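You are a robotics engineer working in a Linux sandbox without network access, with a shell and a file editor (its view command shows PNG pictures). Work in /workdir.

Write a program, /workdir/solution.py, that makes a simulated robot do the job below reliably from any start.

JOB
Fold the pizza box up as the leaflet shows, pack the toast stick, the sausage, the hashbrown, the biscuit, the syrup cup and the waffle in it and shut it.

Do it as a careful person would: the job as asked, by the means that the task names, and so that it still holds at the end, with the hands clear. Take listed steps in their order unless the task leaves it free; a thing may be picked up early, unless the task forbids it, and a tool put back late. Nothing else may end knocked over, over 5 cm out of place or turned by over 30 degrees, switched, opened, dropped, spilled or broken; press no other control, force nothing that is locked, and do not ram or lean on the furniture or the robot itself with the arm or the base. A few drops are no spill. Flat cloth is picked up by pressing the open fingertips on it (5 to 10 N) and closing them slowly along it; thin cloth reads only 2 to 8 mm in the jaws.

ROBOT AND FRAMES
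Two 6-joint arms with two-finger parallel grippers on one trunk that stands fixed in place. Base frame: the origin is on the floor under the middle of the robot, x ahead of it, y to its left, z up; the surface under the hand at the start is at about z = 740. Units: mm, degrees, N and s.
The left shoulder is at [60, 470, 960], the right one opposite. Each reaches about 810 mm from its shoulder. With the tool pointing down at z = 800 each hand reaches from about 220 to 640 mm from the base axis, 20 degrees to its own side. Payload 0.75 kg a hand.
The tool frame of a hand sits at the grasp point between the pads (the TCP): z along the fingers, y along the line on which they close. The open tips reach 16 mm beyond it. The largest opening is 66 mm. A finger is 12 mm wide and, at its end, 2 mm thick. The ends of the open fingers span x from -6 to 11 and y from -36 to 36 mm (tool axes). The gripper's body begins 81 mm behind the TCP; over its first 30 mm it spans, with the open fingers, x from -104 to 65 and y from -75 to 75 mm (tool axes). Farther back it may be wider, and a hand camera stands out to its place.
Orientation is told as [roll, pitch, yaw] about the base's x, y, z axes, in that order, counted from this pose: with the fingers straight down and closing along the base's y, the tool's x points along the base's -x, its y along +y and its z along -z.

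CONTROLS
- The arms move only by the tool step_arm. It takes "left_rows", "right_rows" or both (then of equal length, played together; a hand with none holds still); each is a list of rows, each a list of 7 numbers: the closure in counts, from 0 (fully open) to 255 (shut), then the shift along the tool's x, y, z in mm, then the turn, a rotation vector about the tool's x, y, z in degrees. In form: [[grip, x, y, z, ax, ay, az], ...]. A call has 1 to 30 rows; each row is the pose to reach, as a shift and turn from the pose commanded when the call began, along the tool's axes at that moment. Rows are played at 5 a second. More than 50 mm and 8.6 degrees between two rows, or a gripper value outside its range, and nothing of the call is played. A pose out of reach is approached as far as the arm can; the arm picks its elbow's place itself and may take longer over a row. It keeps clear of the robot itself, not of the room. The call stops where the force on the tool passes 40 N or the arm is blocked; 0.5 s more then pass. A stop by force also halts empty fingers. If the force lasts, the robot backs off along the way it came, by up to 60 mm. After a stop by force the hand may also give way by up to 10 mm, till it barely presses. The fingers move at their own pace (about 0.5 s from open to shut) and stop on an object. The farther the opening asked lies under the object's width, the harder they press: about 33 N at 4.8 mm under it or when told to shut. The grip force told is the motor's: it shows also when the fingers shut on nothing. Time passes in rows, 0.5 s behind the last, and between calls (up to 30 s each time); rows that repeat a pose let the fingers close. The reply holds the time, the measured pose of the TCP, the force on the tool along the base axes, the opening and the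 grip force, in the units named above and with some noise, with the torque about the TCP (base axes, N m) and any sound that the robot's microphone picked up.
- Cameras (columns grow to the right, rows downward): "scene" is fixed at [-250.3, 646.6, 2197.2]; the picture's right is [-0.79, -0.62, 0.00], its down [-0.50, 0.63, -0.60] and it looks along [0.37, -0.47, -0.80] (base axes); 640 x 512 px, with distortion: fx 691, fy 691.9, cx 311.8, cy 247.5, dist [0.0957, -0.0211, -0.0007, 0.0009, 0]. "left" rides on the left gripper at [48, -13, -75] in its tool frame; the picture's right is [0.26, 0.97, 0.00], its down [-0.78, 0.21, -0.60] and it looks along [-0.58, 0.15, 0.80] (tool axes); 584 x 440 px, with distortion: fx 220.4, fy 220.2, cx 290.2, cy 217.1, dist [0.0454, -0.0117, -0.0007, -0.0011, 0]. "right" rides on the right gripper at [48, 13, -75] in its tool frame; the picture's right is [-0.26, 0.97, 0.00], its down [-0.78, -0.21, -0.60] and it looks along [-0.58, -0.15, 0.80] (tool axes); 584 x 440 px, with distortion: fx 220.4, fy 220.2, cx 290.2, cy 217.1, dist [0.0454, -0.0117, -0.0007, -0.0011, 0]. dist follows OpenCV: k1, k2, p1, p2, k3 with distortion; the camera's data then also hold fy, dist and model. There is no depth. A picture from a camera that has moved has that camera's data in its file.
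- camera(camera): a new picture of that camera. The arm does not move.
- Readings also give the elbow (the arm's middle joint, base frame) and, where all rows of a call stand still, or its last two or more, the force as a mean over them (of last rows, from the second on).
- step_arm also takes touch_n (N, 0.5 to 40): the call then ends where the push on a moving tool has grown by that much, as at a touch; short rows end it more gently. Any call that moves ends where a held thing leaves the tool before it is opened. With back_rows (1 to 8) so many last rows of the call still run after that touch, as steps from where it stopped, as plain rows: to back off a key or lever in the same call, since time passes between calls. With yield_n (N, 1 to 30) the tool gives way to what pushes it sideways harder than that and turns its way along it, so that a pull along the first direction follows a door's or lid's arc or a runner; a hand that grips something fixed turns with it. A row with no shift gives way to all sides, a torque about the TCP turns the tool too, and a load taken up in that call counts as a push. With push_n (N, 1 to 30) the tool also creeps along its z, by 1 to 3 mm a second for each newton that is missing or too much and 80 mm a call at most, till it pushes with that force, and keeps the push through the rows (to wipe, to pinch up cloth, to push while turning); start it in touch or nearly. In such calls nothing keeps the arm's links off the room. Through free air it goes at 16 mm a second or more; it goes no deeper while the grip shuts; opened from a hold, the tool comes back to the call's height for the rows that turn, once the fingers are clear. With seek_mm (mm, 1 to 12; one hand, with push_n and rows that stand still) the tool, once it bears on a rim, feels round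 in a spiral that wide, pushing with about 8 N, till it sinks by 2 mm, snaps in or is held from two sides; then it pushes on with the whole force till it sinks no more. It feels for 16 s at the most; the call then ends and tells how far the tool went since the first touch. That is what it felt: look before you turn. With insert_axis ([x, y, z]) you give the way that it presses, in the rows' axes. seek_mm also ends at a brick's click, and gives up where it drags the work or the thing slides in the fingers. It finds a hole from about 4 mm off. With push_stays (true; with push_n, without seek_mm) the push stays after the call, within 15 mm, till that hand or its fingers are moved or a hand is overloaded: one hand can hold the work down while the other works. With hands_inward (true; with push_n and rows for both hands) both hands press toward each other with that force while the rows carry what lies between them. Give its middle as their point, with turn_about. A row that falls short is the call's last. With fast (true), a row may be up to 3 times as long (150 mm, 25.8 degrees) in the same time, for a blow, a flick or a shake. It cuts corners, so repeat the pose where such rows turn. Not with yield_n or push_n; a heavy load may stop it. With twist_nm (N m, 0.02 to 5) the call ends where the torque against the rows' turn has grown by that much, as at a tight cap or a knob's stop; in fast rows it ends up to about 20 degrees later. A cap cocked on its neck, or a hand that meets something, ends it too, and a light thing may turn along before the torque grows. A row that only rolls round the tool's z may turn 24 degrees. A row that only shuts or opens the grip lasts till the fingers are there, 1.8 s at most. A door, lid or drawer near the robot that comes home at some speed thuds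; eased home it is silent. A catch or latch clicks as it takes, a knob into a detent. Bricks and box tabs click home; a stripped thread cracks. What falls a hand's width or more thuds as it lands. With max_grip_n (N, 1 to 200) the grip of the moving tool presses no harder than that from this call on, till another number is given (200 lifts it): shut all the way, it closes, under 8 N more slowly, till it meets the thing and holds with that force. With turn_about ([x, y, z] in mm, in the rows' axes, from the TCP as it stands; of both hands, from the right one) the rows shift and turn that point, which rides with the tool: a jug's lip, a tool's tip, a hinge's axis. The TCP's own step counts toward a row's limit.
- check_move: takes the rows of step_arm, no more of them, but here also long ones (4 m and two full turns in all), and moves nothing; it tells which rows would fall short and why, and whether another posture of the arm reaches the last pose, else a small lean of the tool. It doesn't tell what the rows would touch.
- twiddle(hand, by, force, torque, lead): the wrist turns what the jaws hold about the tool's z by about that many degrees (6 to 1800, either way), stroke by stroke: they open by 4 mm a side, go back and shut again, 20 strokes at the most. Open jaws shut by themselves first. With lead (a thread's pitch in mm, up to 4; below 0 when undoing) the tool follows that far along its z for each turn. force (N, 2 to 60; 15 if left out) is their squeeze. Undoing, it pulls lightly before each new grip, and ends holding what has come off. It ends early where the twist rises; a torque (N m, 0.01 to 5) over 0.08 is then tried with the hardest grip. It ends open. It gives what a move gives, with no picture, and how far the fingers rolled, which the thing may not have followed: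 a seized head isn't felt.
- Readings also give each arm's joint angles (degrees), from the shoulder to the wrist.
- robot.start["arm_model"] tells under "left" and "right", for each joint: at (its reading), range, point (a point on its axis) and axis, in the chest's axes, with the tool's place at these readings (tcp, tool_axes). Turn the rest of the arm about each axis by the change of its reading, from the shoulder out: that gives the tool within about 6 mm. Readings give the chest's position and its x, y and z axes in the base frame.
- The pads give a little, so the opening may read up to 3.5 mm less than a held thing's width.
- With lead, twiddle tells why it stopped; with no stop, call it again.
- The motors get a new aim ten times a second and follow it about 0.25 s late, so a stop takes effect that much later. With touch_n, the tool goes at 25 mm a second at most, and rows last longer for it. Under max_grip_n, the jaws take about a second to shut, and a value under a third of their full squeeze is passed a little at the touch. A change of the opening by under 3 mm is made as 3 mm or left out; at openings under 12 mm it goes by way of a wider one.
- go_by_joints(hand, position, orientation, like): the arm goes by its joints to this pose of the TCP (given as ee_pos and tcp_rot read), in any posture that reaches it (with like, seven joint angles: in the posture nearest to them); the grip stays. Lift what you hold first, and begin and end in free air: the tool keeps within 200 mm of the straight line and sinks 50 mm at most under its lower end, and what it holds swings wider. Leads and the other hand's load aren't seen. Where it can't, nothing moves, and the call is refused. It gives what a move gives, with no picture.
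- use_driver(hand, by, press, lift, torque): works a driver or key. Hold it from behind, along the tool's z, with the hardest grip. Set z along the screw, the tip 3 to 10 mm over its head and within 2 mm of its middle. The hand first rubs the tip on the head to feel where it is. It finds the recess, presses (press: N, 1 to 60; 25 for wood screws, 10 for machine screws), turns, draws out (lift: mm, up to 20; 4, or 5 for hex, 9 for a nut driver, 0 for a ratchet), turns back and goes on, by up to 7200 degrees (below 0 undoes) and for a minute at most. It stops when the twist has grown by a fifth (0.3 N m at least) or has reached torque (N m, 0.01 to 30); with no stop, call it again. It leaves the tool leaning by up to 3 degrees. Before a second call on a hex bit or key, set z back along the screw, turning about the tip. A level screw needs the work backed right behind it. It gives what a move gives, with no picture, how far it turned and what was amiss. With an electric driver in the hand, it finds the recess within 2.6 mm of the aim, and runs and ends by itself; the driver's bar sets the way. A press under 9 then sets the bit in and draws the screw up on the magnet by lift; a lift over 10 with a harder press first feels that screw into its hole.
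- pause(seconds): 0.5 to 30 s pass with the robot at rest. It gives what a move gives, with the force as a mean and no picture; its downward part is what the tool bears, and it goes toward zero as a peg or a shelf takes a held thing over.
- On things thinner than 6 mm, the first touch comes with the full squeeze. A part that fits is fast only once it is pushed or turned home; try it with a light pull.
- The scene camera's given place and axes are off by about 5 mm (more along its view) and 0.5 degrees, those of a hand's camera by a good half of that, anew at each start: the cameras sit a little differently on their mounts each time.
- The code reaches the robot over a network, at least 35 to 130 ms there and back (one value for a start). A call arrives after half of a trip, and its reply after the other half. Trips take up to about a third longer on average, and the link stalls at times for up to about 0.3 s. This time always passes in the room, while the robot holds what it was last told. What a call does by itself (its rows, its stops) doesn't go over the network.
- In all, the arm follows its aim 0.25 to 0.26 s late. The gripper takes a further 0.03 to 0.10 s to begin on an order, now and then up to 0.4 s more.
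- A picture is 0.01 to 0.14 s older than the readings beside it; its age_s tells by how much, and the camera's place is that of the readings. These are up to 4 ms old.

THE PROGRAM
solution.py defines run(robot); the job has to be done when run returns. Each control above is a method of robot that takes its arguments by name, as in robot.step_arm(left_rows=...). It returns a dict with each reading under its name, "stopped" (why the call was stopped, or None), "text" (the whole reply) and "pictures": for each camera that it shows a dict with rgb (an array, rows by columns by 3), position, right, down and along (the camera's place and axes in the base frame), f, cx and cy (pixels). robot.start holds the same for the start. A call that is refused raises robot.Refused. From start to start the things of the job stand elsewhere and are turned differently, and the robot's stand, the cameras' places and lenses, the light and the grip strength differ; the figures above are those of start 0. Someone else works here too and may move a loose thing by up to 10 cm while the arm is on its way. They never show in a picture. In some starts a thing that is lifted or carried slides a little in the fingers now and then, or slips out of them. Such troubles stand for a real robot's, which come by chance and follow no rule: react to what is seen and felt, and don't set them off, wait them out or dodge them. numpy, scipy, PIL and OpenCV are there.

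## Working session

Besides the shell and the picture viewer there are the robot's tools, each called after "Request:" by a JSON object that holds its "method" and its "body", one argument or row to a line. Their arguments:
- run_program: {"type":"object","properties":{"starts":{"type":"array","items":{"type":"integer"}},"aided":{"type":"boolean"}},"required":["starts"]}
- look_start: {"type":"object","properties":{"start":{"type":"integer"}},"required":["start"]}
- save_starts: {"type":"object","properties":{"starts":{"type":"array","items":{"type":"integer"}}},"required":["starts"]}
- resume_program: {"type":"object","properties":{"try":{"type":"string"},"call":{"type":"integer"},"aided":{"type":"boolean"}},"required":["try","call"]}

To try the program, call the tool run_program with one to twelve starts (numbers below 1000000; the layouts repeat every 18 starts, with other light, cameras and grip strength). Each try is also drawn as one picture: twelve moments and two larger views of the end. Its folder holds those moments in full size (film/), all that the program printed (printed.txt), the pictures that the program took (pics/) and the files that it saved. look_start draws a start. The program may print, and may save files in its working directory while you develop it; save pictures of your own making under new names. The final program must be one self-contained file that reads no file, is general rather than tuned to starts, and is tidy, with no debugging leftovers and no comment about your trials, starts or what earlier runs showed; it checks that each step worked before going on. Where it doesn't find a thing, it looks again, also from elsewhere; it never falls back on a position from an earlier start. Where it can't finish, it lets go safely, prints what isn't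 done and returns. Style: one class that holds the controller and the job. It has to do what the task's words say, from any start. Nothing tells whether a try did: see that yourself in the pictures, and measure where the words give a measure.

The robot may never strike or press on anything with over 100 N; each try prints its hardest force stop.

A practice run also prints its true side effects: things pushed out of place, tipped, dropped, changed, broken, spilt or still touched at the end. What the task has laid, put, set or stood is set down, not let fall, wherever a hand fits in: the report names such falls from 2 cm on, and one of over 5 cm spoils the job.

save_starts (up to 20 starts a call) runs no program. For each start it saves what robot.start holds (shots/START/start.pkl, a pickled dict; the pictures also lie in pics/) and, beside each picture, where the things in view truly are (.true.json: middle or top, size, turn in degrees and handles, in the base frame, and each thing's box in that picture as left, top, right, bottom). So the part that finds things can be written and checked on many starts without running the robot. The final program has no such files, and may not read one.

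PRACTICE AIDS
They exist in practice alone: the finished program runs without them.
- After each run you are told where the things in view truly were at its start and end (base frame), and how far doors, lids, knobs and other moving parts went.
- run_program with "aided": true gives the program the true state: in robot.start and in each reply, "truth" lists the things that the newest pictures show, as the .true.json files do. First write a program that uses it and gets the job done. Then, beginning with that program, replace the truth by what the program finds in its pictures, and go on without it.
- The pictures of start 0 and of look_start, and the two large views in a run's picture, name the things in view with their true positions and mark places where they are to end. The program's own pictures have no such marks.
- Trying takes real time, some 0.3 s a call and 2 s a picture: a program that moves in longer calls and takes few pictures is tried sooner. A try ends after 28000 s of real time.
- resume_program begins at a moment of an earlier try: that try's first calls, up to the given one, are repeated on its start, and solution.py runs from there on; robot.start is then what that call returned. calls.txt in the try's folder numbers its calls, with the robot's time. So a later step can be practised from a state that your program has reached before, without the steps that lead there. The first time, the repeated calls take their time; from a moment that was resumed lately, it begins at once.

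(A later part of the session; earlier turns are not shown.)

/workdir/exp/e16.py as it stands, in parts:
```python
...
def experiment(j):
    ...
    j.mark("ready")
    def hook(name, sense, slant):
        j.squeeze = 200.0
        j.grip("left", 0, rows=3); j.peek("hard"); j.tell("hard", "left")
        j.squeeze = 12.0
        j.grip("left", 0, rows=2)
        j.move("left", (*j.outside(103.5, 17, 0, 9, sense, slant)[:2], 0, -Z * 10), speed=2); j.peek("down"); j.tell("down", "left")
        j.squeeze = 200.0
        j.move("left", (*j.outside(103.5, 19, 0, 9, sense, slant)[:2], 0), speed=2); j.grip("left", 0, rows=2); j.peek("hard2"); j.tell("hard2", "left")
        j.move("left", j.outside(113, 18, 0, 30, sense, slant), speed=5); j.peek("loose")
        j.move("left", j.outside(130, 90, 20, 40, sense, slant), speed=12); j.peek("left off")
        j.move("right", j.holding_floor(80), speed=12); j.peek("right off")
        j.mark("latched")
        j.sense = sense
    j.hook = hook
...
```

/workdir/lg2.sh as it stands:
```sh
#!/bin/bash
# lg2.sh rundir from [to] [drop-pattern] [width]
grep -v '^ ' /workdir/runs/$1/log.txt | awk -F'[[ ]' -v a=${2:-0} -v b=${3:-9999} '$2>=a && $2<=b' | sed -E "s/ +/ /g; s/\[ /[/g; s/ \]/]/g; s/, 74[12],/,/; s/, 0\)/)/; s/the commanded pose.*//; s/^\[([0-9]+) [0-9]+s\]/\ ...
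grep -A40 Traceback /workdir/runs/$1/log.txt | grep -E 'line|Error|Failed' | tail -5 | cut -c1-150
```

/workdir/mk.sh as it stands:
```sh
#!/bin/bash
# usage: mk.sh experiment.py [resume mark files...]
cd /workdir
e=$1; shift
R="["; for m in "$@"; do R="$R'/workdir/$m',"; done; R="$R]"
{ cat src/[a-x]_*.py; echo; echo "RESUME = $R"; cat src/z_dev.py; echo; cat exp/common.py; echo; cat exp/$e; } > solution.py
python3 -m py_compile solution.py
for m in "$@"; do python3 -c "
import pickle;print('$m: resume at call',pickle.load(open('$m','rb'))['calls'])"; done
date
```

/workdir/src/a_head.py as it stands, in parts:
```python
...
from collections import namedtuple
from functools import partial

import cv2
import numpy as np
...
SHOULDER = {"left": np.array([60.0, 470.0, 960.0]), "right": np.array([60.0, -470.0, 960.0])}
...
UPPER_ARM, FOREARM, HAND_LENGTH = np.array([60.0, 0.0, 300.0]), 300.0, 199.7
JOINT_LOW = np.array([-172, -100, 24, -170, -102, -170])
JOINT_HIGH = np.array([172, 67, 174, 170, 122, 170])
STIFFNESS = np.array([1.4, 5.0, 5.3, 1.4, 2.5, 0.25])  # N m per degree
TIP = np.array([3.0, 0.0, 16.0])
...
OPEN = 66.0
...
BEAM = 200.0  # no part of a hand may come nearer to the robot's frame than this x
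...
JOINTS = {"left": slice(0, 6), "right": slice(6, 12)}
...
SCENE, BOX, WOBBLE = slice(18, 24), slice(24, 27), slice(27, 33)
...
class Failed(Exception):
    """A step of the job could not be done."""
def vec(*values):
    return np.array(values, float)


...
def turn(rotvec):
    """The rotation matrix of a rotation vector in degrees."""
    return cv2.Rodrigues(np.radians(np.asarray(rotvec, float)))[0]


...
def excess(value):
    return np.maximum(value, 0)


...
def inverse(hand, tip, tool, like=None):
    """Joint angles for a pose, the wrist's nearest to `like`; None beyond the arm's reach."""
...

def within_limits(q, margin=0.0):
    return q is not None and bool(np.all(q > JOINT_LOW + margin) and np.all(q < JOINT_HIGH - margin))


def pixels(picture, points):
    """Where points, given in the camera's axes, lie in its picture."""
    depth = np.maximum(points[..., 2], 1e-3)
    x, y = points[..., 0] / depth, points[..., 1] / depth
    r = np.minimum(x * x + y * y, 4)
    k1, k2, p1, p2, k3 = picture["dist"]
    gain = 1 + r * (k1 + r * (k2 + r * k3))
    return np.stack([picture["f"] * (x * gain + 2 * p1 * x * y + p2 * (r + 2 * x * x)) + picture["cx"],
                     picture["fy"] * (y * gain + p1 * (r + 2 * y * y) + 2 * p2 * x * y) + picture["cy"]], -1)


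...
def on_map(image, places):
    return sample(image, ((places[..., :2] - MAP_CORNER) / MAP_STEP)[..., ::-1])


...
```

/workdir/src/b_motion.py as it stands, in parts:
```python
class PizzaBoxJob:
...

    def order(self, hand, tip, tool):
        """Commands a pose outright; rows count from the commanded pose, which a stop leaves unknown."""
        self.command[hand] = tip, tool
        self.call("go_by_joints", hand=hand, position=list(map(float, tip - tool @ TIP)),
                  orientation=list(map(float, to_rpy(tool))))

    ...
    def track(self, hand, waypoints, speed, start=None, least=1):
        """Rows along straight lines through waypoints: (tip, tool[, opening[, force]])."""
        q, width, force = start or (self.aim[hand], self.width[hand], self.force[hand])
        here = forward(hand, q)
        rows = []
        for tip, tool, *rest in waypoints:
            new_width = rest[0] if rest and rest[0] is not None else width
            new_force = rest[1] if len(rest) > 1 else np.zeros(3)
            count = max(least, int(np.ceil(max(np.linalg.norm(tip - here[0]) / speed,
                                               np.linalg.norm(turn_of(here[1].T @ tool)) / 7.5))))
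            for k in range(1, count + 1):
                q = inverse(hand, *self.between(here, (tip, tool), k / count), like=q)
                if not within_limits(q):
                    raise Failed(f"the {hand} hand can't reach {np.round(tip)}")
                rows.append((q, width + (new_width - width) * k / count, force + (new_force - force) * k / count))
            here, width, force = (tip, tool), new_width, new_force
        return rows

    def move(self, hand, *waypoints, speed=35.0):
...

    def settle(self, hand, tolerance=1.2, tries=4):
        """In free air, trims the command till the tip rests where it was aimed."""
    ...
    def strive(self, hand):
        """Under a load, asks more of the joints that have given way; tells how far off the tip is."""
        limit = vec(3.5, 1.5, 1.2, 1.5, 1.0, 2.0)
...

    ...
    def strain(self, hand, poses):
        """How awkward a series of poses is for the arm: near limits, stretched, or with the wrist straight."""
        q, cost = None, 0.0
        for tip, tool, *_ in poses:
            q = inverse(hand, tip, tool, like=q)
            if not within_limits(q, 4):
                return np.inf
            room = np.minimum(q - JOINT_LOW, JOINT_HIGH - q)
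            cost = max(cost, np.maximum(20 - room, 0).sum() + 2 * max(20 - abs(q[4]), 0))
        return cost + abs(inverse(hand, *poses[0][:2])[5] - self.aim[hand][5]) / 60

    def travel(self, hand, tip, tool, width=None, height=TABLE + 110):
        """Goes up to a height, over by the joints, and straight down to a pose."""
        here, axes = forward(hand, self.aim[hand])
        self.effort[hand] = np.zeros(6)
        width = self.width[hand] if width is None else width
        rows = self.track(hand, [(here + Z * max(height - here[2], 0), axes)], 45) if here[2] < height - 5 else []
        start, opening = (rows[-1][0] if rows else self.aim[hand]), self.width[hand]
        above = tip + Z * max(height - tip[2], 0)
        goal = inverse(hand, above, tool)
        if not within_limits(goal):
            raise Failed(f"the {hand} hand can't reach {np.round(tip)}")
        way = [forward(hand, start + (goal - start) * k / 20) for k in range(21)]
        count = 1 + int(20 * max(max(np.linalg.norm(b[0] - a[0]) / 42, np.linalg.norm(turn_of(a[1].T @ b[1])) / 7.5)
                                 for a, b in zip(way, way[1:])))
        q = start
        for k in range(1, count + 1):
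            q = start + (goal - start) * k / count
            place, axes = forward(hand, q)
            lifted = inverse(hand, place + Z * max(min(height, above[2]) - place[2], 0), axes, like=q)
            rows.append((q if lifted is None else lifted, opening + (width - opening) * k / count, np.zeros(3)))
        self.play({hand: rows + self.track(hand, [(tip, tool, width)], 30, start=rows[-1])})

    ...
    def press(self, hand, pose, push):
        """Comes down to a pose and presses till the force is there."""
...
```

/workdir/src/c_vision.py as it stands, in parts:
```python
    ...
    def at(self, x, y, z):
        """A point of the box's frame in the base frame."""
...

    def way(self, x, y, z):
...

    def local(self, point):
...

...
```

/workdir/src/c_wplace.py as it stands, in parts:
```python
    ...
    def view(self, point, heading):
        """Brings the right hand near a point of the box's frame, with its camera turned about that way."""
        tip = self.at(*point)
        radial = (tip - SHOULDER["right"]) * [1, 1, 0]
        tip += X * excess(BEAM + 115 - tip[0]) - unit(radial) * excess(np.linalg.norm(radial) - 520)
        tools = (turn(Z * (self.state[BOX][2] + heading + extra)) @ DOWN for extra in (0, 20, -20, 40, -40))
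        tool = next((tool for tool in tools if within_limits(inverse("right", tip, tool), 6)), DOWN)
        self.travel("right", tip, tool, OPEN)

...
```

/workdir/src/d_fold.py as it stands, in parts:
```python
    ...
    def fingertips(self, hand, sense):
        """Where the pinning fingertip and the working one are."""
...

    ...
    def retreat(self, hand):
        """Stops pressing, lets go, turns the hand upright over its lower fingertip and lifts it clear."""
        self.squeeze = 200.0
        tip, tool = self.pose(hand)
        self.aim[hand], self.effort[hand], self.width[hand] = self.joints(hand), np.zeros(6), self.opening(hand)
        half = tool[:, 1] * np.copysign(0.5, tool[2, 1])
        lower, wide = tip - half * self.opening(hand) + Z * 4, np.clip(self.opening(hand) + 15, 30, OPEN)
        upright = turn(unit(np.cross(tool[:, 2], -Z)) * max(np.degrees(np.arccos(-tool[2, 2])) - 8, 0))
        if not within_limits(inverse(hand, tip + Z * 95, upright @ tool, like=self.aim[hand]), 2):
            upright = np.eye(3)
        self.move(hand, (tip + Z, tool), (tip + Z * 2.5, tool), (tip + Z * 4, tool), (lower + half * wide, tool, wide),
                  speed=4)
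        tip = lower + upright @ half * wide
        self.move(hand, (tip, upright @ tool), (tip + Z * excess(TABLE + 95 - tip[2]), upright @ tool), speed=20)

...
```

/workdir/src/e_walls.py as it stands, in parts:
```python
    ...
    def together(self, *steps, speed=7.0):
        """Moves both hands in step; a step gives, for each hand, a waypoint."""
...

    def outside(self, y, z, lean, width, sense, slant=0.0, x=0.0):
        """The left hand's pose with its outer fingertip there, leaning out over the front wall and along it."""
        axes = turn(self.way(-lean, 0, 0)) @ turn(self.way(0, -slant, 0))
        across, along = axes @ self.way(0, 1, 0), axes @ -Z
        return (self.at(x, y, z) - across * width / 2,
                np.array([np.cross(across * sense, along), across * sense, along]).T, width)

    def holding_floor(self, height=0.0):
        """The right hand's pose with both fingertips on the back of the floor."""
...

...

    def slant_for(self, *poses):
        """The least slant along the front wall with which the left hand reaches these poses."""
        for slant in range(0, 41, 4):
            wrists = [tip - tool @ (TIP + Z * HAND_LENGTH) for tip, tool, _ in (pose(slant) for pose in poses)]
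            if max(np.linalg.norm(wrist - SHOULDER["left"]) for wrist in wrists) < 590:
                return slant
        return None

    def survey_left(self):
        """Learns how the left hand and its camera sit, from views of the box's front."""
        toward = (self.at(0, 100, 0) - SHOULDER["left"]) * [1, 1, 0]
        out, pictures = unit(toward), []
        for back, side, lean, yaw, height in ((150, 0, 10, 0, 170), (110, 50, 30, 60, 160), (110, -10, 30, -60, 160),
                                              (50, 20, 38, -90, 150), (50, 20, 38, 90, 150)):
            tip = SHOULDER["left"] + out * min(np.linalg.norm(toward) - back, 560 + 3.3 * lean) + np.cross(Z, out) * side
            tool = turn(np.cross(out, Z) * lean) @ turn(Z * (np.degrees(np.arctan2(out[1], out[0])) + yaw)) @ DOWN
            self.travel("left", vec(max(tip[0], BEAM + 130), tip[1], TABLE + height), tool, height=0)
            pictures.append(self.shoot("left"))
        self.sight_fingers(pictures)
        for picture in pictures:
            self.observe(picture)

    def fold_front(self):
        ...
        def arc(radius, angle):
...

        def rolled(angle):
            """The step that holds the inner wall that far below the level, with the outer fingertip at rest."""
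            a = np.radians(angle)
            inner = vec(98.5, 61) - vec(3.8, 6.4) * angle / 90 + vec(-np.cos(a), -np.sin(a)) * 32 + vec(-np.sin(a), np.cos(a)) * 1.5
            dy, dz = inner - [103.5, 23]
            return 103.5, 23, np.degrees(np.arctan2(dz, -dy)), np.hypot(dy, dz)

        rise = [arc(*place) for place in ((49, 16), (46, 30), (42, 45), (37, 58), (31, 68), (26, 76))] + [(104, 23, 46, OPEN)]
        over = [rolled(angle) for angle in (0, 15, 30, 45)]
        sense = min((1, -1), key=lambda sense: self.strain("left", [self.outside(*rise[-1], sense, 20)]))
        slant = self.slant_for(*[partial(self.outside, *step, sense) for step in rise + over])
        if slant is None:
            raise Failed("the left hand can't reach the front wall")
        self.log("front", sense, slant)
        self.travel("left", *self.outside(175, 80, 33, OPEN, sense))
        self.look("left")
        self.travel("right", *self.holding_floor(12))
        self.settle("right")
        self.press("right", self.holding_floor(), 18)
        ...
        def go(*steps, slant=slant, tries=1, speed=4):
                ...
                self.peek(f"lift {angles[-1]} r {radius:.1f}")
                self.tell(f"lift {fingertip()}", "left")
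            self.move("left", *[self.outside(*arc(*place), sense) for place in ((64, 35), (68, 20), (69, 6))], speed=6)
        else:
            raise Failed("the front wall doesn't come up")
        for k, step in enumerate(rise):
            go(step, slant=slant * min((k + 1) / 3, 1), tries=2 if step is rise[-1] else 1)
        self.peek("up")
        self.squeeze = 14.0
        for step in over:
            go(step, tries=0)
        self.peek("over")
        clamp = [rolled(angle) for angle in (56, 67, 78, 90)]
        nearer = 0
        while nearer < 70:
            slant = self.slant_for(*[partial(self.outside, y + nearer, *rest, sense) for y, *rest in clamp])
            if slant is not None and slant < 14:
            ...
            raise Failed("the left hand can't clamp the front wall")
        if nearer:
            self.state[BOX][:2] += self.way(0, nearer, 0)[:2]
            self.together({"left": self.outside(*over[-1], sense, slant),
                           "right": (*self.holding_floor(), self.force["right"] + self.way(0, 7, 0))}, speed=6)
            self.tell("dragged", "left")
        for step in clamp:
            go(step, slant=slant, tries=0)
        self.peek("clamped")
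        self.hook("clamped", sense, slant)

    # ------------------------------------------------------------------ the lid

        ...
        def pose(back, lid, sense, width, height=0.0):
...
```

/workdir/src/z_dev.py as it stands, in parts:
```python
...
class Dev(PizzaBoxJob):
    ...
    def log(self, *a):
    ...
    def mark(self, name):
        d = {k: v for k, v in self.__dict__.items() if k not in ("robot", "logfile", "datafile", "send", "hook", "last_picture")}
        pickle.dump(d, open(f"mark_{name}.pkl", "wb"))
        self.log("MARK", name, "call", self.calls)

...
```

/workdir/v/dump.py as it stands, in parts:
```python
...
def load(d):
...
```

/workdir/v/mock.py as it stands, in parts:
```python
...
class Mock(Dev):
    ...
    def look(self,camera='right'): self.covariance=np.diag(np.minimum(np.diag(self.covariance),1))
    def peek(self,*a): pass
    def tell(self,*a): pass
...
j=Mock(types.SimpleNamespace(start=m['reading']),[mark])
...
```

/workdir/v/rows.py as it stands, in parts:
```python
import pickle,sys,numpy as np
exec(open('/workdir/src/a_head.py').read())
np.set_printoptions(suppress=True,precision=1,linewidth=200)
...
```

Request:
{"method": "resume_program", "body": {
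  "try": "050_start12",
  "call": 483,
  "aided": true
}}

```text
start 12: the program ran to its end; ended at 1253 s after 104 calls; force stops 0; side effects: go box is still touched; go box roll is still touched; go box inner is still touched; picture: runs/055_start12/film.png
truly, at the start (base frame, mm): pizza box middle [543.0, -251.0, 741.0], turned -175.0 degrees; toast stick middle [453.0, 91.0, 762.0], turned -35.0 degrees; pizza box inside top [543.0, -253.0, 743.0], turned -175.0 degrees; sausage middle [481.0, 145.0, 762.0], turned -40.0 degrees; hashbrown middle [501.0, 230.0, 760.0], turned 51.0 degrees; biscuit middle [573.0, 176.0, 764.0], turned -37.0 degrees; syrup cup middle [558.0, 306.0, 763.0], turned -37.0 degrees; waffle middle [625.0, 246.0, 760.0], turned -34.0 degrees; pizza box right front ear middle [410.0, -134.0, 741.0], turned to -0.0 degrees (shut 90.0, open 0.0); serving board middle [522.0, 183.0, 746.0], turned -37.0 degrees; pizza box inner wall middle [528.0, -64.0, 741.0], turned to -0.0 degrees (shut 90.0, open 0.0); pizza box wall top middle [531.0, -94.0, 741.0], turned to -0.0 degrees (shut 90.0, open 0.0); pizza box front wall middle [533.0, -123.0, 741.0], turned to -0.0 degrees (shut 90.0, open 0.0); pizza box right side middle [420.0, -261.0, 741.0], turned to 0.0 degrees (shut 90.0, open 0.0); pizza box left front ear middle [656.0, -114.0, 741.0], turned to -0.0 degrees (shut 90.0, open 0.0); pizza box right back ear middle [431.0, -388.0, 741.0], turned to 0.0 degrees (shut 90.0, open 0.0)
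truly, at the end (base frame, mm): pizza box middle [347.0, -138.0, 741.0], turned -168.0 degrees; toast stick middle [453.0, 91.0, 762.0], turned -35.0 degrees; pizza box inside top [348.0, -140.0, 743.0], turned -168.0 degrees; sausage middle [481.0, 145.0, 762.0], turned -40.0 degrees; hashbrown middle [501.0, 230.0, 760.0], turned 51.0 degrees; biscuit middle [573.0, 176.0, 764.0], turned -37.0 degrees; syrup cup middle [558.0, 306.0, 763.0], turned -37.0 degrees; waffle middle [625.0, 246.0, 760.0], turned -34.0 degrees; pizza box front wall middle [322.0, -18.0, 758.0], turned to 37.9 degrees (shut 90.0, open 0.0); pizza box inner wall middle [322.0, -18.0, 793.0], turned to 80.9 degrees (shut 90.0, open 0.0); pizza box wall top middle [317.0, 3.0, 777.0], turned to 33.0 degrees (shut 90.0, open 0.0); pizza box back wall middle [374.0, -264.0, 742.0], turned to 0.1 degrees (shut 90.0, open 0.0); pizza box left front ear middle [396.0, -21.0, 771.0], turned to 78.2 degrees (shut 90.0, open 0.0); pizza box right front ear middle [256.0, -51.0, 772.0], turned to 78.0 degrees (shut 90.0, open 0.0); pizza box left back ear middle [440.0, -227.0, 771.0], turned to 73.8 degrees (shut 90.0, open 0.0); pizza box right back ear middle [299.0, -258.0, 771.0], turned to 71.8 degrees (shut 90.0, open 0.0)
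truly, parts that move: pizza box right front ear turns from 90 (shut) to 0 (open) degrees: -0 at the start, -0 to 102.7 on the way, 78 at the end; pizza box inner wall turns from 90 (shut) to 0 (open) degrees: -0 at the start, -0 to 87.2 on the way, 80.9 at the end; pizza box wall top turns from 90 (shut) to 0 (open) degrees: -0 at the start, -0 to 33.9 on the way, 33 at the end; pizza box front wall turns from 90 (shut) to 0 (open) degrees: -0 at the start, -0 to 78.2 on the way, 37.9 at the end; pizza box right side turns from 90 (shut) to 0 (open) degrees: 0 at the start, 0 to 89.6 on the way, 83 at the end; pizza box left front ear turns from 90 (shut) to 0 (open) degrees: -0 at the start, -0 to 95.5 on the way, 78.2 at the end; pizza box right back ear turns from 90 (shut) to 0 (open) degrees: 0 at the start, 0 to 72 on the way, 71.8 at the end; pizza box lid flap turns from 90 (shut) to 0 (open) degrees: 96.7 at the start, 96.5 to 96.7 on the way, 96.5 at the end
d: the arm stopped short: stopped in row 8 (left hand): the arm was blocked; the commanded pose is now the measured one
```

```bash
cd /workdir; ./lg2.sh 055_start12 562
```

```text
562 feel 153.0 [53.9 0.8] err [0.8 2.3 -0.1] w 66.0 gf 0.2 F [-0.9 0.9 0.1] (362,-143,4) NFE=77 inner=44 top=25 front=16 FFE=79
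563 feel 150.0 [51.3 0.8] err [0.7 2.6 -0.3] w 66.0 gf 0.0 F [-0.1 0.4 -0.1] (362,-143,4) NFE=77 inner=44 top=25 front=16 FFE=79
564 go [149. 15. 33. 66.] [151.9 10.8] err [-0.4 3.1 -4.5] w 66.0 gf 0.2 F [-0. 1. -1.] (362,-143,4) NFE=77 inner=44 top=25 front=16 FFE=79
565 go [141. 24. 34. 66.] [143.6 22.8] err [1.8 2.2 -1.8] w 66.0 gf 0.1 F [0.2 1. -3.9] (362,-143,4) NFE=77 inner=44 top=25 front=32 FFE=79
566 go [131. 31. 35. 66.] [132.4 32.7] err [2.9 1.1 1.5] w 66.0 gf 0.1 F [-0.5 2.4 -0.6] (362,-143,4) NFE=79 inner=44 top=25 front=48 FFE=80
567 go [121. 33. 37. 66.] [124. 32.2] err [4.1 2.8 -0.8] w 66.0 gf 0.1 F [-1. 4.3 -2.5] (362,-143,4) NFE=81 inner=44 top=24 front=55 FFE=82
568 go [113. 30. 38. 66.] [113.3 33.1] err [4.4 0.4 3.] w 66.0 gf 0.0 F [-1.2 5.5 0.2] (362,-143,4) NFE=85 inner=44 top=24 front=71 FFE=85
569 go [108. 27. 39. 66.] [108.5 30.3] err [3.9 0.6 3.6] w 66.0 gf 0.1 F [0.1 6.9 4.7] (362,-143,4) NFE=87 inner=44 top=22 front=78 FFE=87
570 go [104. 23. 46. 66.] [111.1 25.6] err [6.7 4.1 2.6] w 66.0 gf 0.6 F [-1.7 11.7 5.9] (364,-146,4) NFE=84 inner=54 top=19 front=70 FFE=85
571 go [104. 23. 46. 66.] [110.1 18.] err [4.8 4.5 -5.1] w 66.0 gf 0.0 F [-0.5 10. 2.6] (364,-147,4) NFE=83 inner=57 top=27 front=65 FFE=84
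571 up err [2.8 -5.6 -0.1] w 56.7 gf 0.0 F [-1.8 -4.3 23.2] (364,-147,4) NFE=83 inner=57 top=27 front=65 FFE=84
572 go [104. 23. 47. 54.] [111.2 15.5] err [4.9 4.4 -5.4] w 60.5 gf 12.5 F [0.9 15.9 -2.8] (365,-148,4) NFE=81 inner=66 top=29 front=58 FFE=82
573 go [104. 23. 39. 48.] [111.2 15.] err [4.6 4.6 -6.] w 54.9 gf 12.3 F [-0.5 10.6 -0.3] (365,-149,4) NFE=81 inner=70 top=34 front=57 FFE=82
574 go [104. 23. 31. 41.] [111. 15.5] err [3.2 2.7 -4.8] w 51.8 gf 12.5 F [2.8 7. -0.6] (364,-149,4) NFE=85 inner=71 top=33 front=60 FFE=82
575 go [104. 23. 23. 33.] [110.9 16.4] err [0.3 1.2 -3.7] w 49.0 gf 12.9 F [0.9 7.7 0.5] (363,-148,5) NFE=88 inner=72 top=32 front=62 FFE=83
575 over err [2.1 -5.4 -0.1] w 56.7 gf 0.2 F [-0.3 -4.4 24.] (363,-148,5) NFE=88 inner=72 top=32 front=62 FFE=83
575 nearer 0 12
576 go [104. 23. 17. 28.] [112.4 15.6] err [1.9 0.9 -4.4] w 47.4 gf 13.0 F [5.1 1.8 -0.2] (360,-146,6) NFE=87 inner=74 top=30 front=65 FFE=84
577 go [104. 23. 11. 22.] [111.9 19.1] err [-1.5 -2.2 -1.2] w 47.1 gf 12.7 F [2.7 2.5 -0.2] (357,-144,743,8,1) NFE=92 inner=76 top=28 front=69 FFE=86 back=1
578 go [104. 23. 5. 16.] [111.7 21.3] err [-4.3 -5.8 0.2] w 46.8 gf 12.8 F [4.3 0.7 0.1] (355,-143,744,9,1) NFE=98 inner=77 top=26 front=73 FFE=92 back=1
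579 go [104. 23. -2. 10.] [114.1 23.7] err [-6.1 -6.7 0.6] w 46.8 gf 12.3 F [2.9 2.4 0.] (354,-142,743,9,1) NFE=103 inner=79 top=26 front=76 FFE=96 back=1
579 clamped err [-1.4 -0.8 0.2] w 57.0 gf 0.4 F [-1.8 -1.5 23.5] (354,-142,743,9,1) NFE=103 inner=79 top=26 front=76 FFE=96 back=1
580 hard err [-1.5 -0.8 0.3] w 57.0 gf 0.8 F [-3.1 -2.7 24.3] (354,-142,743,9,1) NFE=101 inner=85 top=20 front=76 FFE=94 back=1
580 hard err [-6.2 -6.1 0.9] w 45.9 gf 20.9 F [3. 3.7 0.1] (354,-142,743,9,1) NFE=101 inner=85 top=20 front=76 FFE=94 back=1
582 down err [-1.5 -0.6 -0.3] w 57.0 gf 0.8 F [-0.3 -1.6 19.] (354,-142,9) NFE=98 inner=84 top=22 front=73 FFE=91
582 down err [-5.9 -5.5 2.5] w 46.2 gf 12.3 F [0.2 8.9 8.4] (354,-142,9) NFE=98 inner=84 top=22 front=73 FFE=91
584 hard2 err [-1.5 -0.5 -0.3] w 57.0 gf 0.2 F [-1.9 -1.8 23.1] (353,-142,9) NFE=94 inner=87 top=19 front=73 FFE=86
584 hard2 err [-6.3 -5.4 0.5] w 45.6 gf 22.2 F [2. 4. -0.2] (353,-142,9) NFE=94 inner=87 top=19 front=73 FFE=86
585 loose err [-1.6 -0.6 -0.3] w 57.0 gf 0.5 F [-1.3 -1.9 21.6] (353,-142,9) NFE=86 inner=87 top=18 front=74 FFE=86
586 NOTE ['stopped in row 8 (left hand): the arm was blocked; 
587 Traceback (most recent call last):
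587 MARK end call 587
  File "solution.py", line 404, in move
  File "solution.py", line 355, in play
  File "solution.py", line 376, in send
    raise Failed("the arm stopped short: " + (stop or "out of reach"))
<run_path>.Failed: the arm stopped short: stopped in row 8 (left hand): the arm was blocked; the commanded pose is now the measured one
```

```bash
cd /workdir && python3 - <<'E'
s=open('src/e_walls.py').read()
a=s.index("        def rolled(angle):"); b=s.index("        sense = min((1, -1), key=lambda sense: self.strain(\"left\"")
s=s[:a]+'''        def rolled(angle):
            """The step that holds the inner wall that far below the level. The inner fingertip draws
            toward the wall's edge all along: pushed the other way, it would lock."""
            a, radius = np.radians(angle), np.interp(angle, [0, 45, 90], [29, 37, 42])
            height = np.interp(angle, [0, 15, 30, 45, 60, 90], [44, 41, 36, 30, 23, 12.6])
            inner = (vec(98.5, 61) - vec(3.8, 6.4) * angle / 90 - vec(np.cos(a), np.sin(a)) * radius
                     + vec(-np.sin(a), np.cos(a)) * 1.5)
            dy, dz = inner - [103, height]
            return 103, height, np.degrees(np.arctan2(dz, -dy)), np.hypot(dy, dz)

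        rise = [arc(*place) for place in ((49, 16), (47, 30), (46, 45), (46, 60), (46, 72), (45.5, 82), (45, 88))]
        over = [(103, 46, 46, OPEN), (103, 46, 46, 46)] + [rolled(angle) for angle in range(0, 91, 10)]
'''+s[b:]
s=s.replace("for step in rise + over])","for step in rise])")
a=s.index("        self.squeeze = 14.0"); b=s.index("        self.peek(\"clamped\")")
s=s[:a]+'''        for nearer in range(0, 71, 10):
            slant = self.slant_for(*[partial(self.outside, y + nearer, *rest, sense) for y, *rest in over])
            if slant is not None and slant < 14:
                break
        self.log("nearer", nearer, slant)
        if slant is None:
            raise Failed("the left hand can't clamp the front wall")
        if nearer:
            self.state[BOX][:2] += self.way(0, nearer, 0)[:2]
            self.together({"left": self.outside(*rise[-1], sense, slant),
                           "right": (*self.holding_floor(), self.force["right"] + self.way(0, 7, 0))}, speed=6)
            self.tell("dragged", "left")
        self.squeeze = 14.0
        for step in over:
            go(step, slant=slant, tries=0)
'''+s[b:]
s=s.replace("< 590:","< 586:")
open('src/e_walls.py','w').write(s)
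s=open('exp/e16.py').read()
s=s.replace("outside(103.5, 17, 0, 9,","outside(103, 8, 0, 9,").replace("outside(103.5, 19, 0, 9,","outside(103, 12, 0, 9,")
s=s.replace("j.outside(113, 18, 0, 30, sense, slant)","j.outside(113, 14, 0, 30, sense, slant)").replace("""j.move("left", j.outside(130, 90, 20, 40, sense, slant), speed=12)""","""j.move("left", j.outside(118, 70, 0, 40, sense, slant), j.outside(130, 90, 20, 40, sense, slant), speed=12)""")
open('exp/e16.py','w').write(s)
E
./mk.sh e16.py runs/050_start12/mark_flap.pkl && python3 v/mock.py runs/050_start12/mark_flap.pkl; grep -E 'front|nearer|place' /tmp/mock/log.txt
```

```text
runs/050_start12/mark_flap.pkl: resume at call 483
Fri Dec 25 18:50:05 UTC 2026
calls 588 time 1283
[485 1039s] place [-180.  240.  -60.] 381 350 now 575 room 51
[492 1062s] place [  0.  72. -60.] 195 170 now 351 room 54
[497 1077s] place [ 72.  36. -60.] 25 1 now 171 room 148
[502 1093s] place [-60. 204.   6.] 37 11 now 275 room 17
[507 1107s] place [0. 0. 0.] 11 11 now 11 room 17
[517 1131s] front 1 0
[536 1165s] nearer 0 0
```

Request:
{"method": "resume_program", "body": {
  "try": "050_start12",
  "call": 483,
  "aided": true
}}

```text
start 12: the program ran to its end; ended at 1235 s after 91 calls; force stops 0; side effects: go box is still touched; go box front is still touched; picture: runs/056_start12/film.png
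truly, at the start (base frame, mm): pizza box middle [543.0, -251.0, 741.0], turned -175.0 degrees; toast stick middle [453.0, 91.0, 762.0], turned -35.0 degrees; pizza box inside top [543.0, -253.0, 743.0], turned -175.0 degrees; sausage middle [481.0, 145.0, 762.0], turned -40.0 degrees; hashbrown middle [501.0, 230.0, 760.0], turned 51.0 degrees; biscuit middle [573.0, 176.0, 764.0], turned -37.0 degrees; syrup cup middle [558.0, 306.0, 763.0], turned -37.0 degrees; waffle middle [625.0, 246.0, 760.0], turned -34.0 degrees; pizza box right front ear middle [410.0, -134.0, 741.0], turned to -0.0 degrees (shut 90.0, open 0.0); serving board middle [522.0, 183.0, 746.0], turned -37.0 degrees; pizza box inner wall middle [528.0, -64.0, 741.0], turned to -0.0 degrees (shut 90.0, open 0.0); pizza box wall top middle [531.0, -94.0, 741.0], turned to -0.0 degrees (shut 90.0, open 0.0); pizza box front wall middle [533.0, -123.0, 741.0], turned to -0.0 degrees (shut 90.0, open 0.0); pizza box right side middle [420.0, -261.0, 741.0], turned to 0.0 degrees (shut 90.0, open 0.0); pizza box left front ear middle [656.0, -114.0, 741.0], turned to -0.0 degrees (shut 90.0, open 0.0); pizza box right back ear middle [431.0, -388.0, 741.0], turned to 0.0 degrees (shut 90.0, open 0.0)
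truly, at the end (base frame, mm): pizza box middle [351.0, -130.0, 741.0], turned -176.0 degrees; toast stick middle [453.0, 91.0, 762.0], turned -35.0 degrees; pizza box inside top [352.0, -132.0, 743.0], turned -176.0 degrees; sausage middle [481.0, 145.0, 762.0], turned -40.0 degrees; hashbrown middle [501.0, 230.0, 760.0], turned 51.0 degrees; biscuit middle [573.0, 176.0, 764.0], turned -37.0 degrees; syrup cup middle [558.0, 306.0, 763.0], turned -37.0 degrees; waffle middle [625.0, 246.0, 760.0], turned -34.0 degrees; pizza box inner wall middle [346.0, -56.0, 810.0], turned to 43.8 degrees (shut 90.0, open 0.0); pizza box wall top middle [345.0, -31.0, 798.0], turned to 24.0 degrees (shut 90.0, open 0.0); pizza box front wall middle [344.0, -29.0, 768.0], turned to 90.5 degrees (shut 90.0, open 0.0); pizza box back wall middle [360.0, -258.0, 741.0], turned to 0.1 degrees (shut 90.0, open 0.0); pizza box left back ear middle [432.0, -231.0, 772.0], turned to 73.8 degrees (shut 90.0, open 0.0); pizza box right front ear middle [272.0, -39.0, 773.0], turned to 93.5 degrees (shut 90.0, open 0.0); pizza box left front ear middle [417.0, -29.0, 773.0], turned to 92.9 degrees (shut 90.0, open 0.0); pizza box right back ear middle [285.0, -242.0, 773.0], turned to 71.8 degrees (shut 90.0, open 0.0)
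truly, parts that move: pizza box right front ear turns from 90 (shut) to 0 (open) degrees: -0 at the start, -0 to 102.5 on the way, 93.5 at the end; pizza box inner wall turns from 90 (shut) to 0 (open) degrees: -0 at the start, -0 to 74.1 on the way, 43.8 at the end; pizza box wall top turns from 90 (shut) to 0 (open) degrees: -0 at the start, -0 to 27.9 on the way, 24 at the end; pizza box front wall turns from 90 (shut) to 0 (open) degrees: -0 at the start, -0 to 92.6 on the way, 90.5 at the end; pizza box right side turns from 90 (shut) to 0 (open) degrees: 0 at the start, 0 to 89.7 on the way, 83 at the end; pizza box left front ear turns from 90 (shut) to 0 (open) degrees: -0 at the start, -0 to 105.2 on the way, 92.9 at the end; pizza box right back ear turns from 90 (shut) to 0 (open) degrees: 0 at the start, 0 to 72 on the way, 71.8 at the end; pizza box lid flap turns from 90 (shut) to 0 (open) degrees: 96.7 at the start, 96.5 to 96.7 on the way, 96.5 at the end
ise Failed("the arm stopped short: " + (stop or "out of reach"))
<run_path>.Failed: the arm stopped short: out of reach
```

```bash
cd /workdir; ./lg2.sh 056_start12 566
```

```text
566 go [142. 25. 34. 66.] [144.7 21.1] err [-0.1 2.3 -4.2] w 66.0 gf 0.0 F [-0.3 0.7 -1.8] (351,-130,4) NFE=77 inner=44 top=25 front=29 FFE=78
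567 go [134. 34. 35. 66.] [136.7 32.2] err [0.2 2.5 -2.] w 66.0 gf 0.1 F [-0.9 1.5 -3.1] (351,-130,4) NFE=78 inner=44 top=25 front=44 FFE=79
568 go [124. 41. 37. 66.] [124.2 41.6] err [0.5 -0.4 0.4] w 66.0 gf 0.0 F [0.4 2.4 -2.7] (351,-130,4) NFE=82 inner=44 top=25 front=62 FFE=83
569 go [116. 45. 39. 66.] [115.6 46.2] err [0. -0.1 1.] w 66.0 gf 0.0 F [-0.4 3.1 -2.2] (351,-130,4) NFE=86 inner=44 top=25 front=74 FFE=86
570 go [108. 47. 40. 66.] [107.4 48.8] err [0.3 -0.4 2.3] w 66.0 gf 0.0 F [-1.1 4.4 -2.2] (351,-130,4) NFE=88 inner=44 top=25 front=85 FFE=88
571 go [103. 46. 42. 66.] [101.3 49.6] err [0.5 -1.9 3.2] w 66.0 gf 0.8 F [-1.6 5.3 -1.7] (351,-130,4) NFE=102 inner=44 top=24 front=93 FFE=105
572 go [103. 46. 42. 66.] [102. 48.8] err [0.8 -1. 2.4] w 66.0 gf 0.0 F [-1.5 5. 1.5] (351,-130,4) NFE=99 inner=44 top=24 front=92 FFE=101
572 up err [1.3 -2. -0.2] w 56.4 gf 0.0 F [0.7 0.3 19.4] (351,-130,4) NFE=99 inner=44 top=24 front=92 FFE=101
572 nearer 0 4
574 Traceback (most recent call last):
574 MARK end call 574
  File "solution.py", line 404, in move
  File "solution.py", line 355, in play
  File "solution.py", line 376, in send
    raise Failed("the arm stopped short: " + (stop or "out of reach"))
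<run_path>.Failed: the arm stopped short: out of reach
```

```bash
cd /workdir && python3 - <<'E'
import pickle
exec(open('v/lib.py').read())
f=open('runs/056_start12/data.pkl','rb'); D=[]
while True:
    try: D.append(pickle.load(f))
    except EOFError: break
for d in D[-3:]:
    r=d[0]; print(r['time_s'],r['left_joint angles'],d[3]['left'],d[6][:6]); print(np.array(d[1]['left_rows'])[:,1:])
    p,R=d[2]['left']; print('wrist',np.linalg.norm(p-R@(TIP+Z*HAND_LENGTH)-SHOULDER['left']))
E
tail -3 runs/056_start12/calls.txt; grep -n NOTE runs/056_start12/log.txt | tail -3
```

```text
1232.3 [53.5, 38.8, 0.0, 89.9, 57.9, 25.4, -174.8] [  54.76   38.48   90.29   56.6    24.5  -168.63] [ 1.22 -0.34 -0.04 -1.34 -0.73  6.54]
[[-0.19 -1.97  7.39 -0.33 -0.21 -0.07]
 [-0.04 -0.35  8.65 -0.91 -0.14 -0.07]
 [-0.04 -0.35  8.65 -0.91 -0.14 -0.07]
 [ 0.09  1.74  3.83 -1.05 -0.16 -0.04]]
wrist 469.9656503294765
1233.5 [53.5, 38.9, 0.0, 89.9, 57.6, 25.5, -175.0] [  54.77   38.51   90.22   56.54   24.51 -168.56] [ 1.22 -0.34 -0.04 -1.34 -0.73  6.54]
[[-0.6  -5.13  4.68  0.56 -0.22  0.16]
 [-0.6  -5.13  4.68  0.56 -0.22  0.16]
 [-0.62 -2.96  1.15  0.32 -0.03  0.21]]
wrist 471.2778349976742
1234.3 [53.6, 38.8, 0.0, 90.0, 58.1, 25.0, -175.1] [  55.52   37.11   95.72 -101.87  -18.22   -9.37] [ 1.22 -0.34 -0.04 -1.34 -0.73  6.54]
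[[-1.14 -1.26 -4.51 -3.83  5.15 -0.21]
 [-1.14 -1.26 -4.51 -3.83  5.15 -0.21]
 [ 1.44 -4.69 -0.82 -3.55  5.4  -0.44]]
wrist 470.5401896510447
572 1233.5 s step_arm
573 1234.3 s step_arm
574 1235.2 s go_by_joints
```

```bash
cd /workdir && python3 - <<'E'
import re
s=open('src/a_head.py').read()
a=s.index("def within_limits"); b=s.index("def pixels")
s=s[:a]+s[b:]
s=s.replace("JOINT_LOW = np.array([-172, -100, 24, -170, -102, -170])\nJOINT_HIGH = np.array([172, 67, 174, 170, 122, 170])","JOINT_LOW = np.array([-172, -100, 24, -172, -102, -172])\nJOINT_HIGH = np.array([172, 67, 174, 172, 122, 172])")
open('src/a_head.py','w').write(s)
s=open('src/b_motion.py').read()
s=s.replace('''    def order(self, hand, tip, tool):''','''    def leeway(self, hand, q):
        """How far each joint is from its limits; below zero for a pose that is out of reach."""
        if q is None:
            return -np.ones(6)
        read = q - self.state[JOINTS[hand]]
        return np.minimum(read - JOINT_LOW, JOINT_HIGH - read)

    def reaches(self, hand, tip, tool, margin=4.0):
        return self.leeway(hand, inverse(hand, tip, tool)).min() > margin

    def order(self, hand, tip, tool):''')
s=s.replace("if not within_limits(q):","if self.leeway(hand, q).min() < 0:")
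s=s.replace('''            if not within_limits(q, 4):
                return np.inf
            room = np.minimum(q - JOINT_LOW, JOINT_HIGH - q)
''','''            room = self.leeway(hand, q)
            if room.min() < 4:
                return np.inf
''')
s=s.replace("if not within_limits(goal):","if self.leeway(hand, goal).min() < 0:")
open('src/b_motion.py','w').write(s)
s=open('src/c_wplace.py').read()
s=s.replace('if within_limits(inverse("right", tip, tool), 6))','if self.reaches("right", tip, tool, 6))')
open('src/c_wplace.py','w').write(s)
s=open('src/d_fold.py').read()
s=s.replace("if not within_limits(inverse(hand, tip + Z * 95, upright @ tool, like=self.aim[hand]), 2):","if not self.reaches(hand, tip + Z * 95, upright @ tool, 2):")
open('src/d_fold.py','w').write(s)
s=open('src/e_walls.py').read()
a=s.index("    def slant_for"); b=s.index("    def survey_left")
s=s[:a]+s[b:]
s=s.replace("def outside(self, y, z, lean, width, sense, slant=0.0, x=0.0):","def outside(self, sense, slant, y, z, lean, width):").replace("self.at(x, y, z) - across * width / 2","self.at(0, y, z) - across * width / 2")
a=s.index("        sense = min((1, -1), key=lambda sense: self.strain(\"left\""); b=s.index("    # ------------------------------------------------------------------ the lid")
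s=s[:a]+'''
        def cost(sense, slant, nearer):
            steps = [arc(60, 0)] + rise + [(y + nearer, *rest) for y, *rest in over]
            room = min(on_map(self.room, self.at(x, 103 + nearer, 0)[None])[0] for x in (-100, -50, 0, 50, 100))
            return (self.strain("left", [self.outside(sense, slant, *step) for step in steps]) + abs(slant) / 2
                    + nearer / 4 + 5 * (nearer > 0) * (1 + excess(15 - room))
                    + excess(BEAM + 105 + 1.7 * slant - self.at(0, 100, 0)[0]) / 2)

        sense, slant, nearer = min(product((1, -1), range(-16, 33, 4), range(0, 71, 10)), key=lambda way: cost(*way))
        self.log("front", sense, slant, nearer, cost(sense, slant, nearer))
        if cost(sense, slant, nearer) == np.inf:
            raise Failed("the left hand can't reach the front wall")
        outside = partial(self.outside, sense, slant)
        self.travel("left", *outside(175, 80, 33, OPEN))
        self.look("left")
        self.travel("right", *self.holding_floor(12))
        self.settle("right")
        self.press("right", self.holding_floor(), 18)
        held = self.pose("right")[0] - self.at(0, 0, 0)

        def fingertip():
            """Where the outer fingertip is from the wall's crease; the box is where the right hand holds it."""
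            self.state[BOX][:2] = (self.pose("right")[0] - held)[:2]
            return self.local(self.fingertips("left", sense)[1])[1:] - [101.5, 1.5]

        def go(step):
            fingertip()
            self.move("left", outside(*step), speed=4)
            self.tell(f"go {np.round(step)} {fingertip() + [101.5, 1.5]}", "left")

        def slip_under():
            for y in np.arange(165, 149, -3.0):
                self.move("left", (*outside(y, low, 33, OPEN), -Z), speed=3)
                self.tell(f"feel {y} {fingertip()}", "left")
                if fingertip()[0] + 101.5 > y + 3.5:
                    return False
            return True

        self.move("left", outside(190, 60, 33, OPEN), outside(174, 10, 33, OPEN), speed=14)
        self.settle("left")
        self.press("left", outside(171, 1.2, 33, OPEN), 7)
        low = fingertip()[1] + 2
        for count in range(4):
            self.move("left", outside(169, low + 0.5, 33, OPEN), speed=4)
            if slip_under():
                break
            for angles in ((0, 2, 4, 7), (10, 14, 18), (23, 28, 33), (38, 43, 48)):
                radius = np.linalg.norm(fingertip())
                self.move("left", *[(*outside(*arc(radius, a)), turn(self.way(a, 0, 0)) @ self.way(0, -7, 2))
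                                    for a in angles], speed=5)
                self.tell(f"lift {fingertip()}", "left")
            self.move("left", *[outside(*arc(*place)) for place in ((64, 35), (68, 20), (69, 6))], speed=6)
        else:
            raise Failed("the front wall doesn't come up")
        for step in rise + rise[-1:]:
            go(step)
            self.strive("left")
        self.peek("up")
        if nearer:
            self.state[BOX][:2] += self.way(0, nearer, 0)[:2]
            self.together({"left": outside(*rise[-1]),
                           "right": (*self.holding_floor(), self.force["right"] + self.way(0, 7, 0))}, speed=6)
            self.tell("dragged", "left")
        self.squeeze = 14.0
        for step in over:
            go(step)
        self.peek("clamped")
        self.hook("clamped", outside)

'''+s[b:]
open('src/e_walls.py','w').write(s)
s=open('src/a_head.py').read()
s=s.replace("from functools import partial\n","from functools import partial\nfrom itertools import product\n")
open('src/a_head.py','w').write(s)
s=open('exp/e16.py').read()
s=s.replace("def hook(name, sense, slant):","def hook(name, outside):").replace("j.sense = sense","j.outside_ = outside")
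s=re.sub(r"j\.outside\(([^()]*), sense, slant\)",r"outside(\1)",s)
s=re.sub(r"j\.outside\(([^()]*), j\.sense, 10\)",r"j.outside_(\1)",s)
s=s.replace("        j.mark(\"latched\")\n","")
open('exp/e16.py','w').write(s)
s=open('src/z_dev.py').read()
s=s.replace('"hook", "last_picture")','"hook", "last_picture", "outside_")')
open('src/z_dev.py','w').write(s)
E
grep -n within_limits src/*.py exp/e16.py; ./mk.sh e16.py runs/050_start12/mark_flap.pkl && python3 v/mock.py runs/050_start12/mark_flap.pkl; grep -E 'front|nearer|place' /tmp/mock/log.txt
```

```text
runs/050_start12/mark_flap.pkl: resume at call 483
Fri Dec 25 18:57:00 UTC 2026
calls 589 time 1284
[485 1039s] place [-180.  240.  -60.] 381 350 now 575 room 51
[492 1062s] place [  0.  72. -60.] 195 170 now 351 room 54
[497 1077s] place [ 72.  36. -60.] 25 1 now 171 room 148
[502 1093s] place [-60. 204.   6.] 37 11 now 275 room 17
[507 1107s] place [0. 0. 0.] 11 11 now 11 room 17
[517 1131s] front 1 4 0 14.8443175225422
```

Request:
{"method": "resume_program", "body": {
  "try": "050_start12",
  "call": 483,
  "aided": true
}}

```text
start 12: the program ran to its end; ended at 1366 s after 151 calls; force stops 0; side effects: go box inner is still touched; go box lid is still touched; go box flap is still touched; picture: runs/057_start12/film.png
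truly, at the start (base frame, mm): pizza box middle [543.0, -251.0, 741.0], turned -175.0 degrees; toast stick middle [453.0, 91.0, 762.0], turned -35.0 degrees; pizza box inside top [543.0, -253.0, 743.0], turned -175.0 degrees; sausage middle [481.0, 145.0, 762.0], turned -40.0 degrees; hashbrown middle [501.0, 230.0, 760.0], turned 51.0 degrees; biscuit middle [573.0, 176.0, 764.0], turned -37.0 degrees; syrup cup middle [558.0, 306.0, 763.0], turned -37.0 degrees; waffle middle [625.0, 246.0, 760.0], turned -34.0 degrees; pizza box right front ear middle [410.0, -134.0, 741.0], turned to -0.0 degrees (shut 90.0, open 0.0); serving board middle [522.0, 183.0, 746.0], turned -37.0 degrees; pizza box inner wall middle [528.0, -64.0, 741.0], turned to -0.0 degrees (shut 90.0, open 0.0); pizza box wall top middle [531.0, -94.0, 741.0], turned to -0.0 degrees (shut 90.0, open 0.0); pizza box front wall middle [533.0, -123.0, 741.0], turned to -0.0 degrees (shut 90.0, open 0.0); pizza box right side middle [420.0, -261.0, 741.0], turned to 0.0 degrees (shut 90.0, open 0.0); pizza box left front ear middle [656.0, -114.0, 741.0], turned to -0.0 degrees (shut 90.0, open 0.0); pizza box right back ear middle [431.0, -388.0, 741.0], turned to 0.0 degrees (shut 90.0, open 0.0)
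truly, at the end (base frame, mm): pizza box middle [373.0, -60.0, 742.0], turned 179.0 degrees; toast stick middle [462.0, 111.0, 762.0], turned -35.0 degrees; pizza box inside top [373.0, -62.0, 743.0], turned 179.0 degrees; sausage middle [490.0, 165.0, 762.0], turned -40.0 degrees; hashbrown middle [510.0, 250.0, 760.0], turned 52.0 degrees; biscuit middle [581.0, 196.0, 764.0], turned -37.0 degrees; syrup cup middle [566.0, 326.0, 763.0], turned -37.0 degrees; waffle middle [633.0, 266.0, 760.0], turned -34.0 degrees; pizza box inner wall middle [375.0, 63.0, 777.0], turned to 104.4 degrees (shut 90.0, open 0.0); pizza box front wall middle [375.0, 64.0, 755.0], turned to 30.8 degrees (shut 90.0, open 0.0); pizza box right front ear middle [304.0, 35.0, 771.0], turned to 97.7 degrees (shut 90.0, open 0.0); pizza box lid flap middle [374.0, 16.0, 843.0], turned to 112.5 degrees (shut 90.0, open 0.0); pizza box wall top middle [375.0, 88.0, 772.0], turned to 40.6 degrees (shut 90.0, open 0.0); pizza box left front ear middle [445.0, 33.0, 772.0], turned to 97.7 degrees (shut 90.0, open 0.0); pizza box lid middle [373.0, -73.0, 830.0], turned to 69.9 degrees (shut 90.0, open 0.0); pizza box right lid wing middle [284.0, -61.0, 811.0], turned to 96.0 degrees (shut 90.0, open 0.0)
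truly, parts that move: pizza box right front ear turns from 90 (shut) to 0 (open) degrees: -0 at the start, -0 to 108.5 on the way, 97.7 at the end; pizza box inner wall turns from 90 (shut) to 0 (open) degrees: -0 at the start, -0 to 120.8 on the way, 104.4 at the end; pizza box wall top turns from 90 (shut) to 0 (open) degrees: -0 at the start, -0 to 59.6 on the way, 40.6 at the end; pizza box front wall turns from 90 (shut) to 0 (open) degrees: -0 at the start, -0 to 93.2 on the way, 30.8 at the end; pizza box right side turns from 90 (shut) to 0 (open) degrees: 0 at the start, 0 to 89.9 on the way, 82.8 at the end; pizza box left front ear turns from 90 (shut) to 0 (open) degrees: -0 at the start, -0 to 109.9 on the way, 97.7 at the end; pizza box right back ear turns from 90 (shut) to 0 (open) degrees: 0 at the start, 0 to 123.6 on the way, 91.6 at the end; pizza box lid flap turns from 90 (shut) to 0 (open) degrees: 96.7 at the start, 96.4 to 132.4 on the way, 112.5 at the end
```

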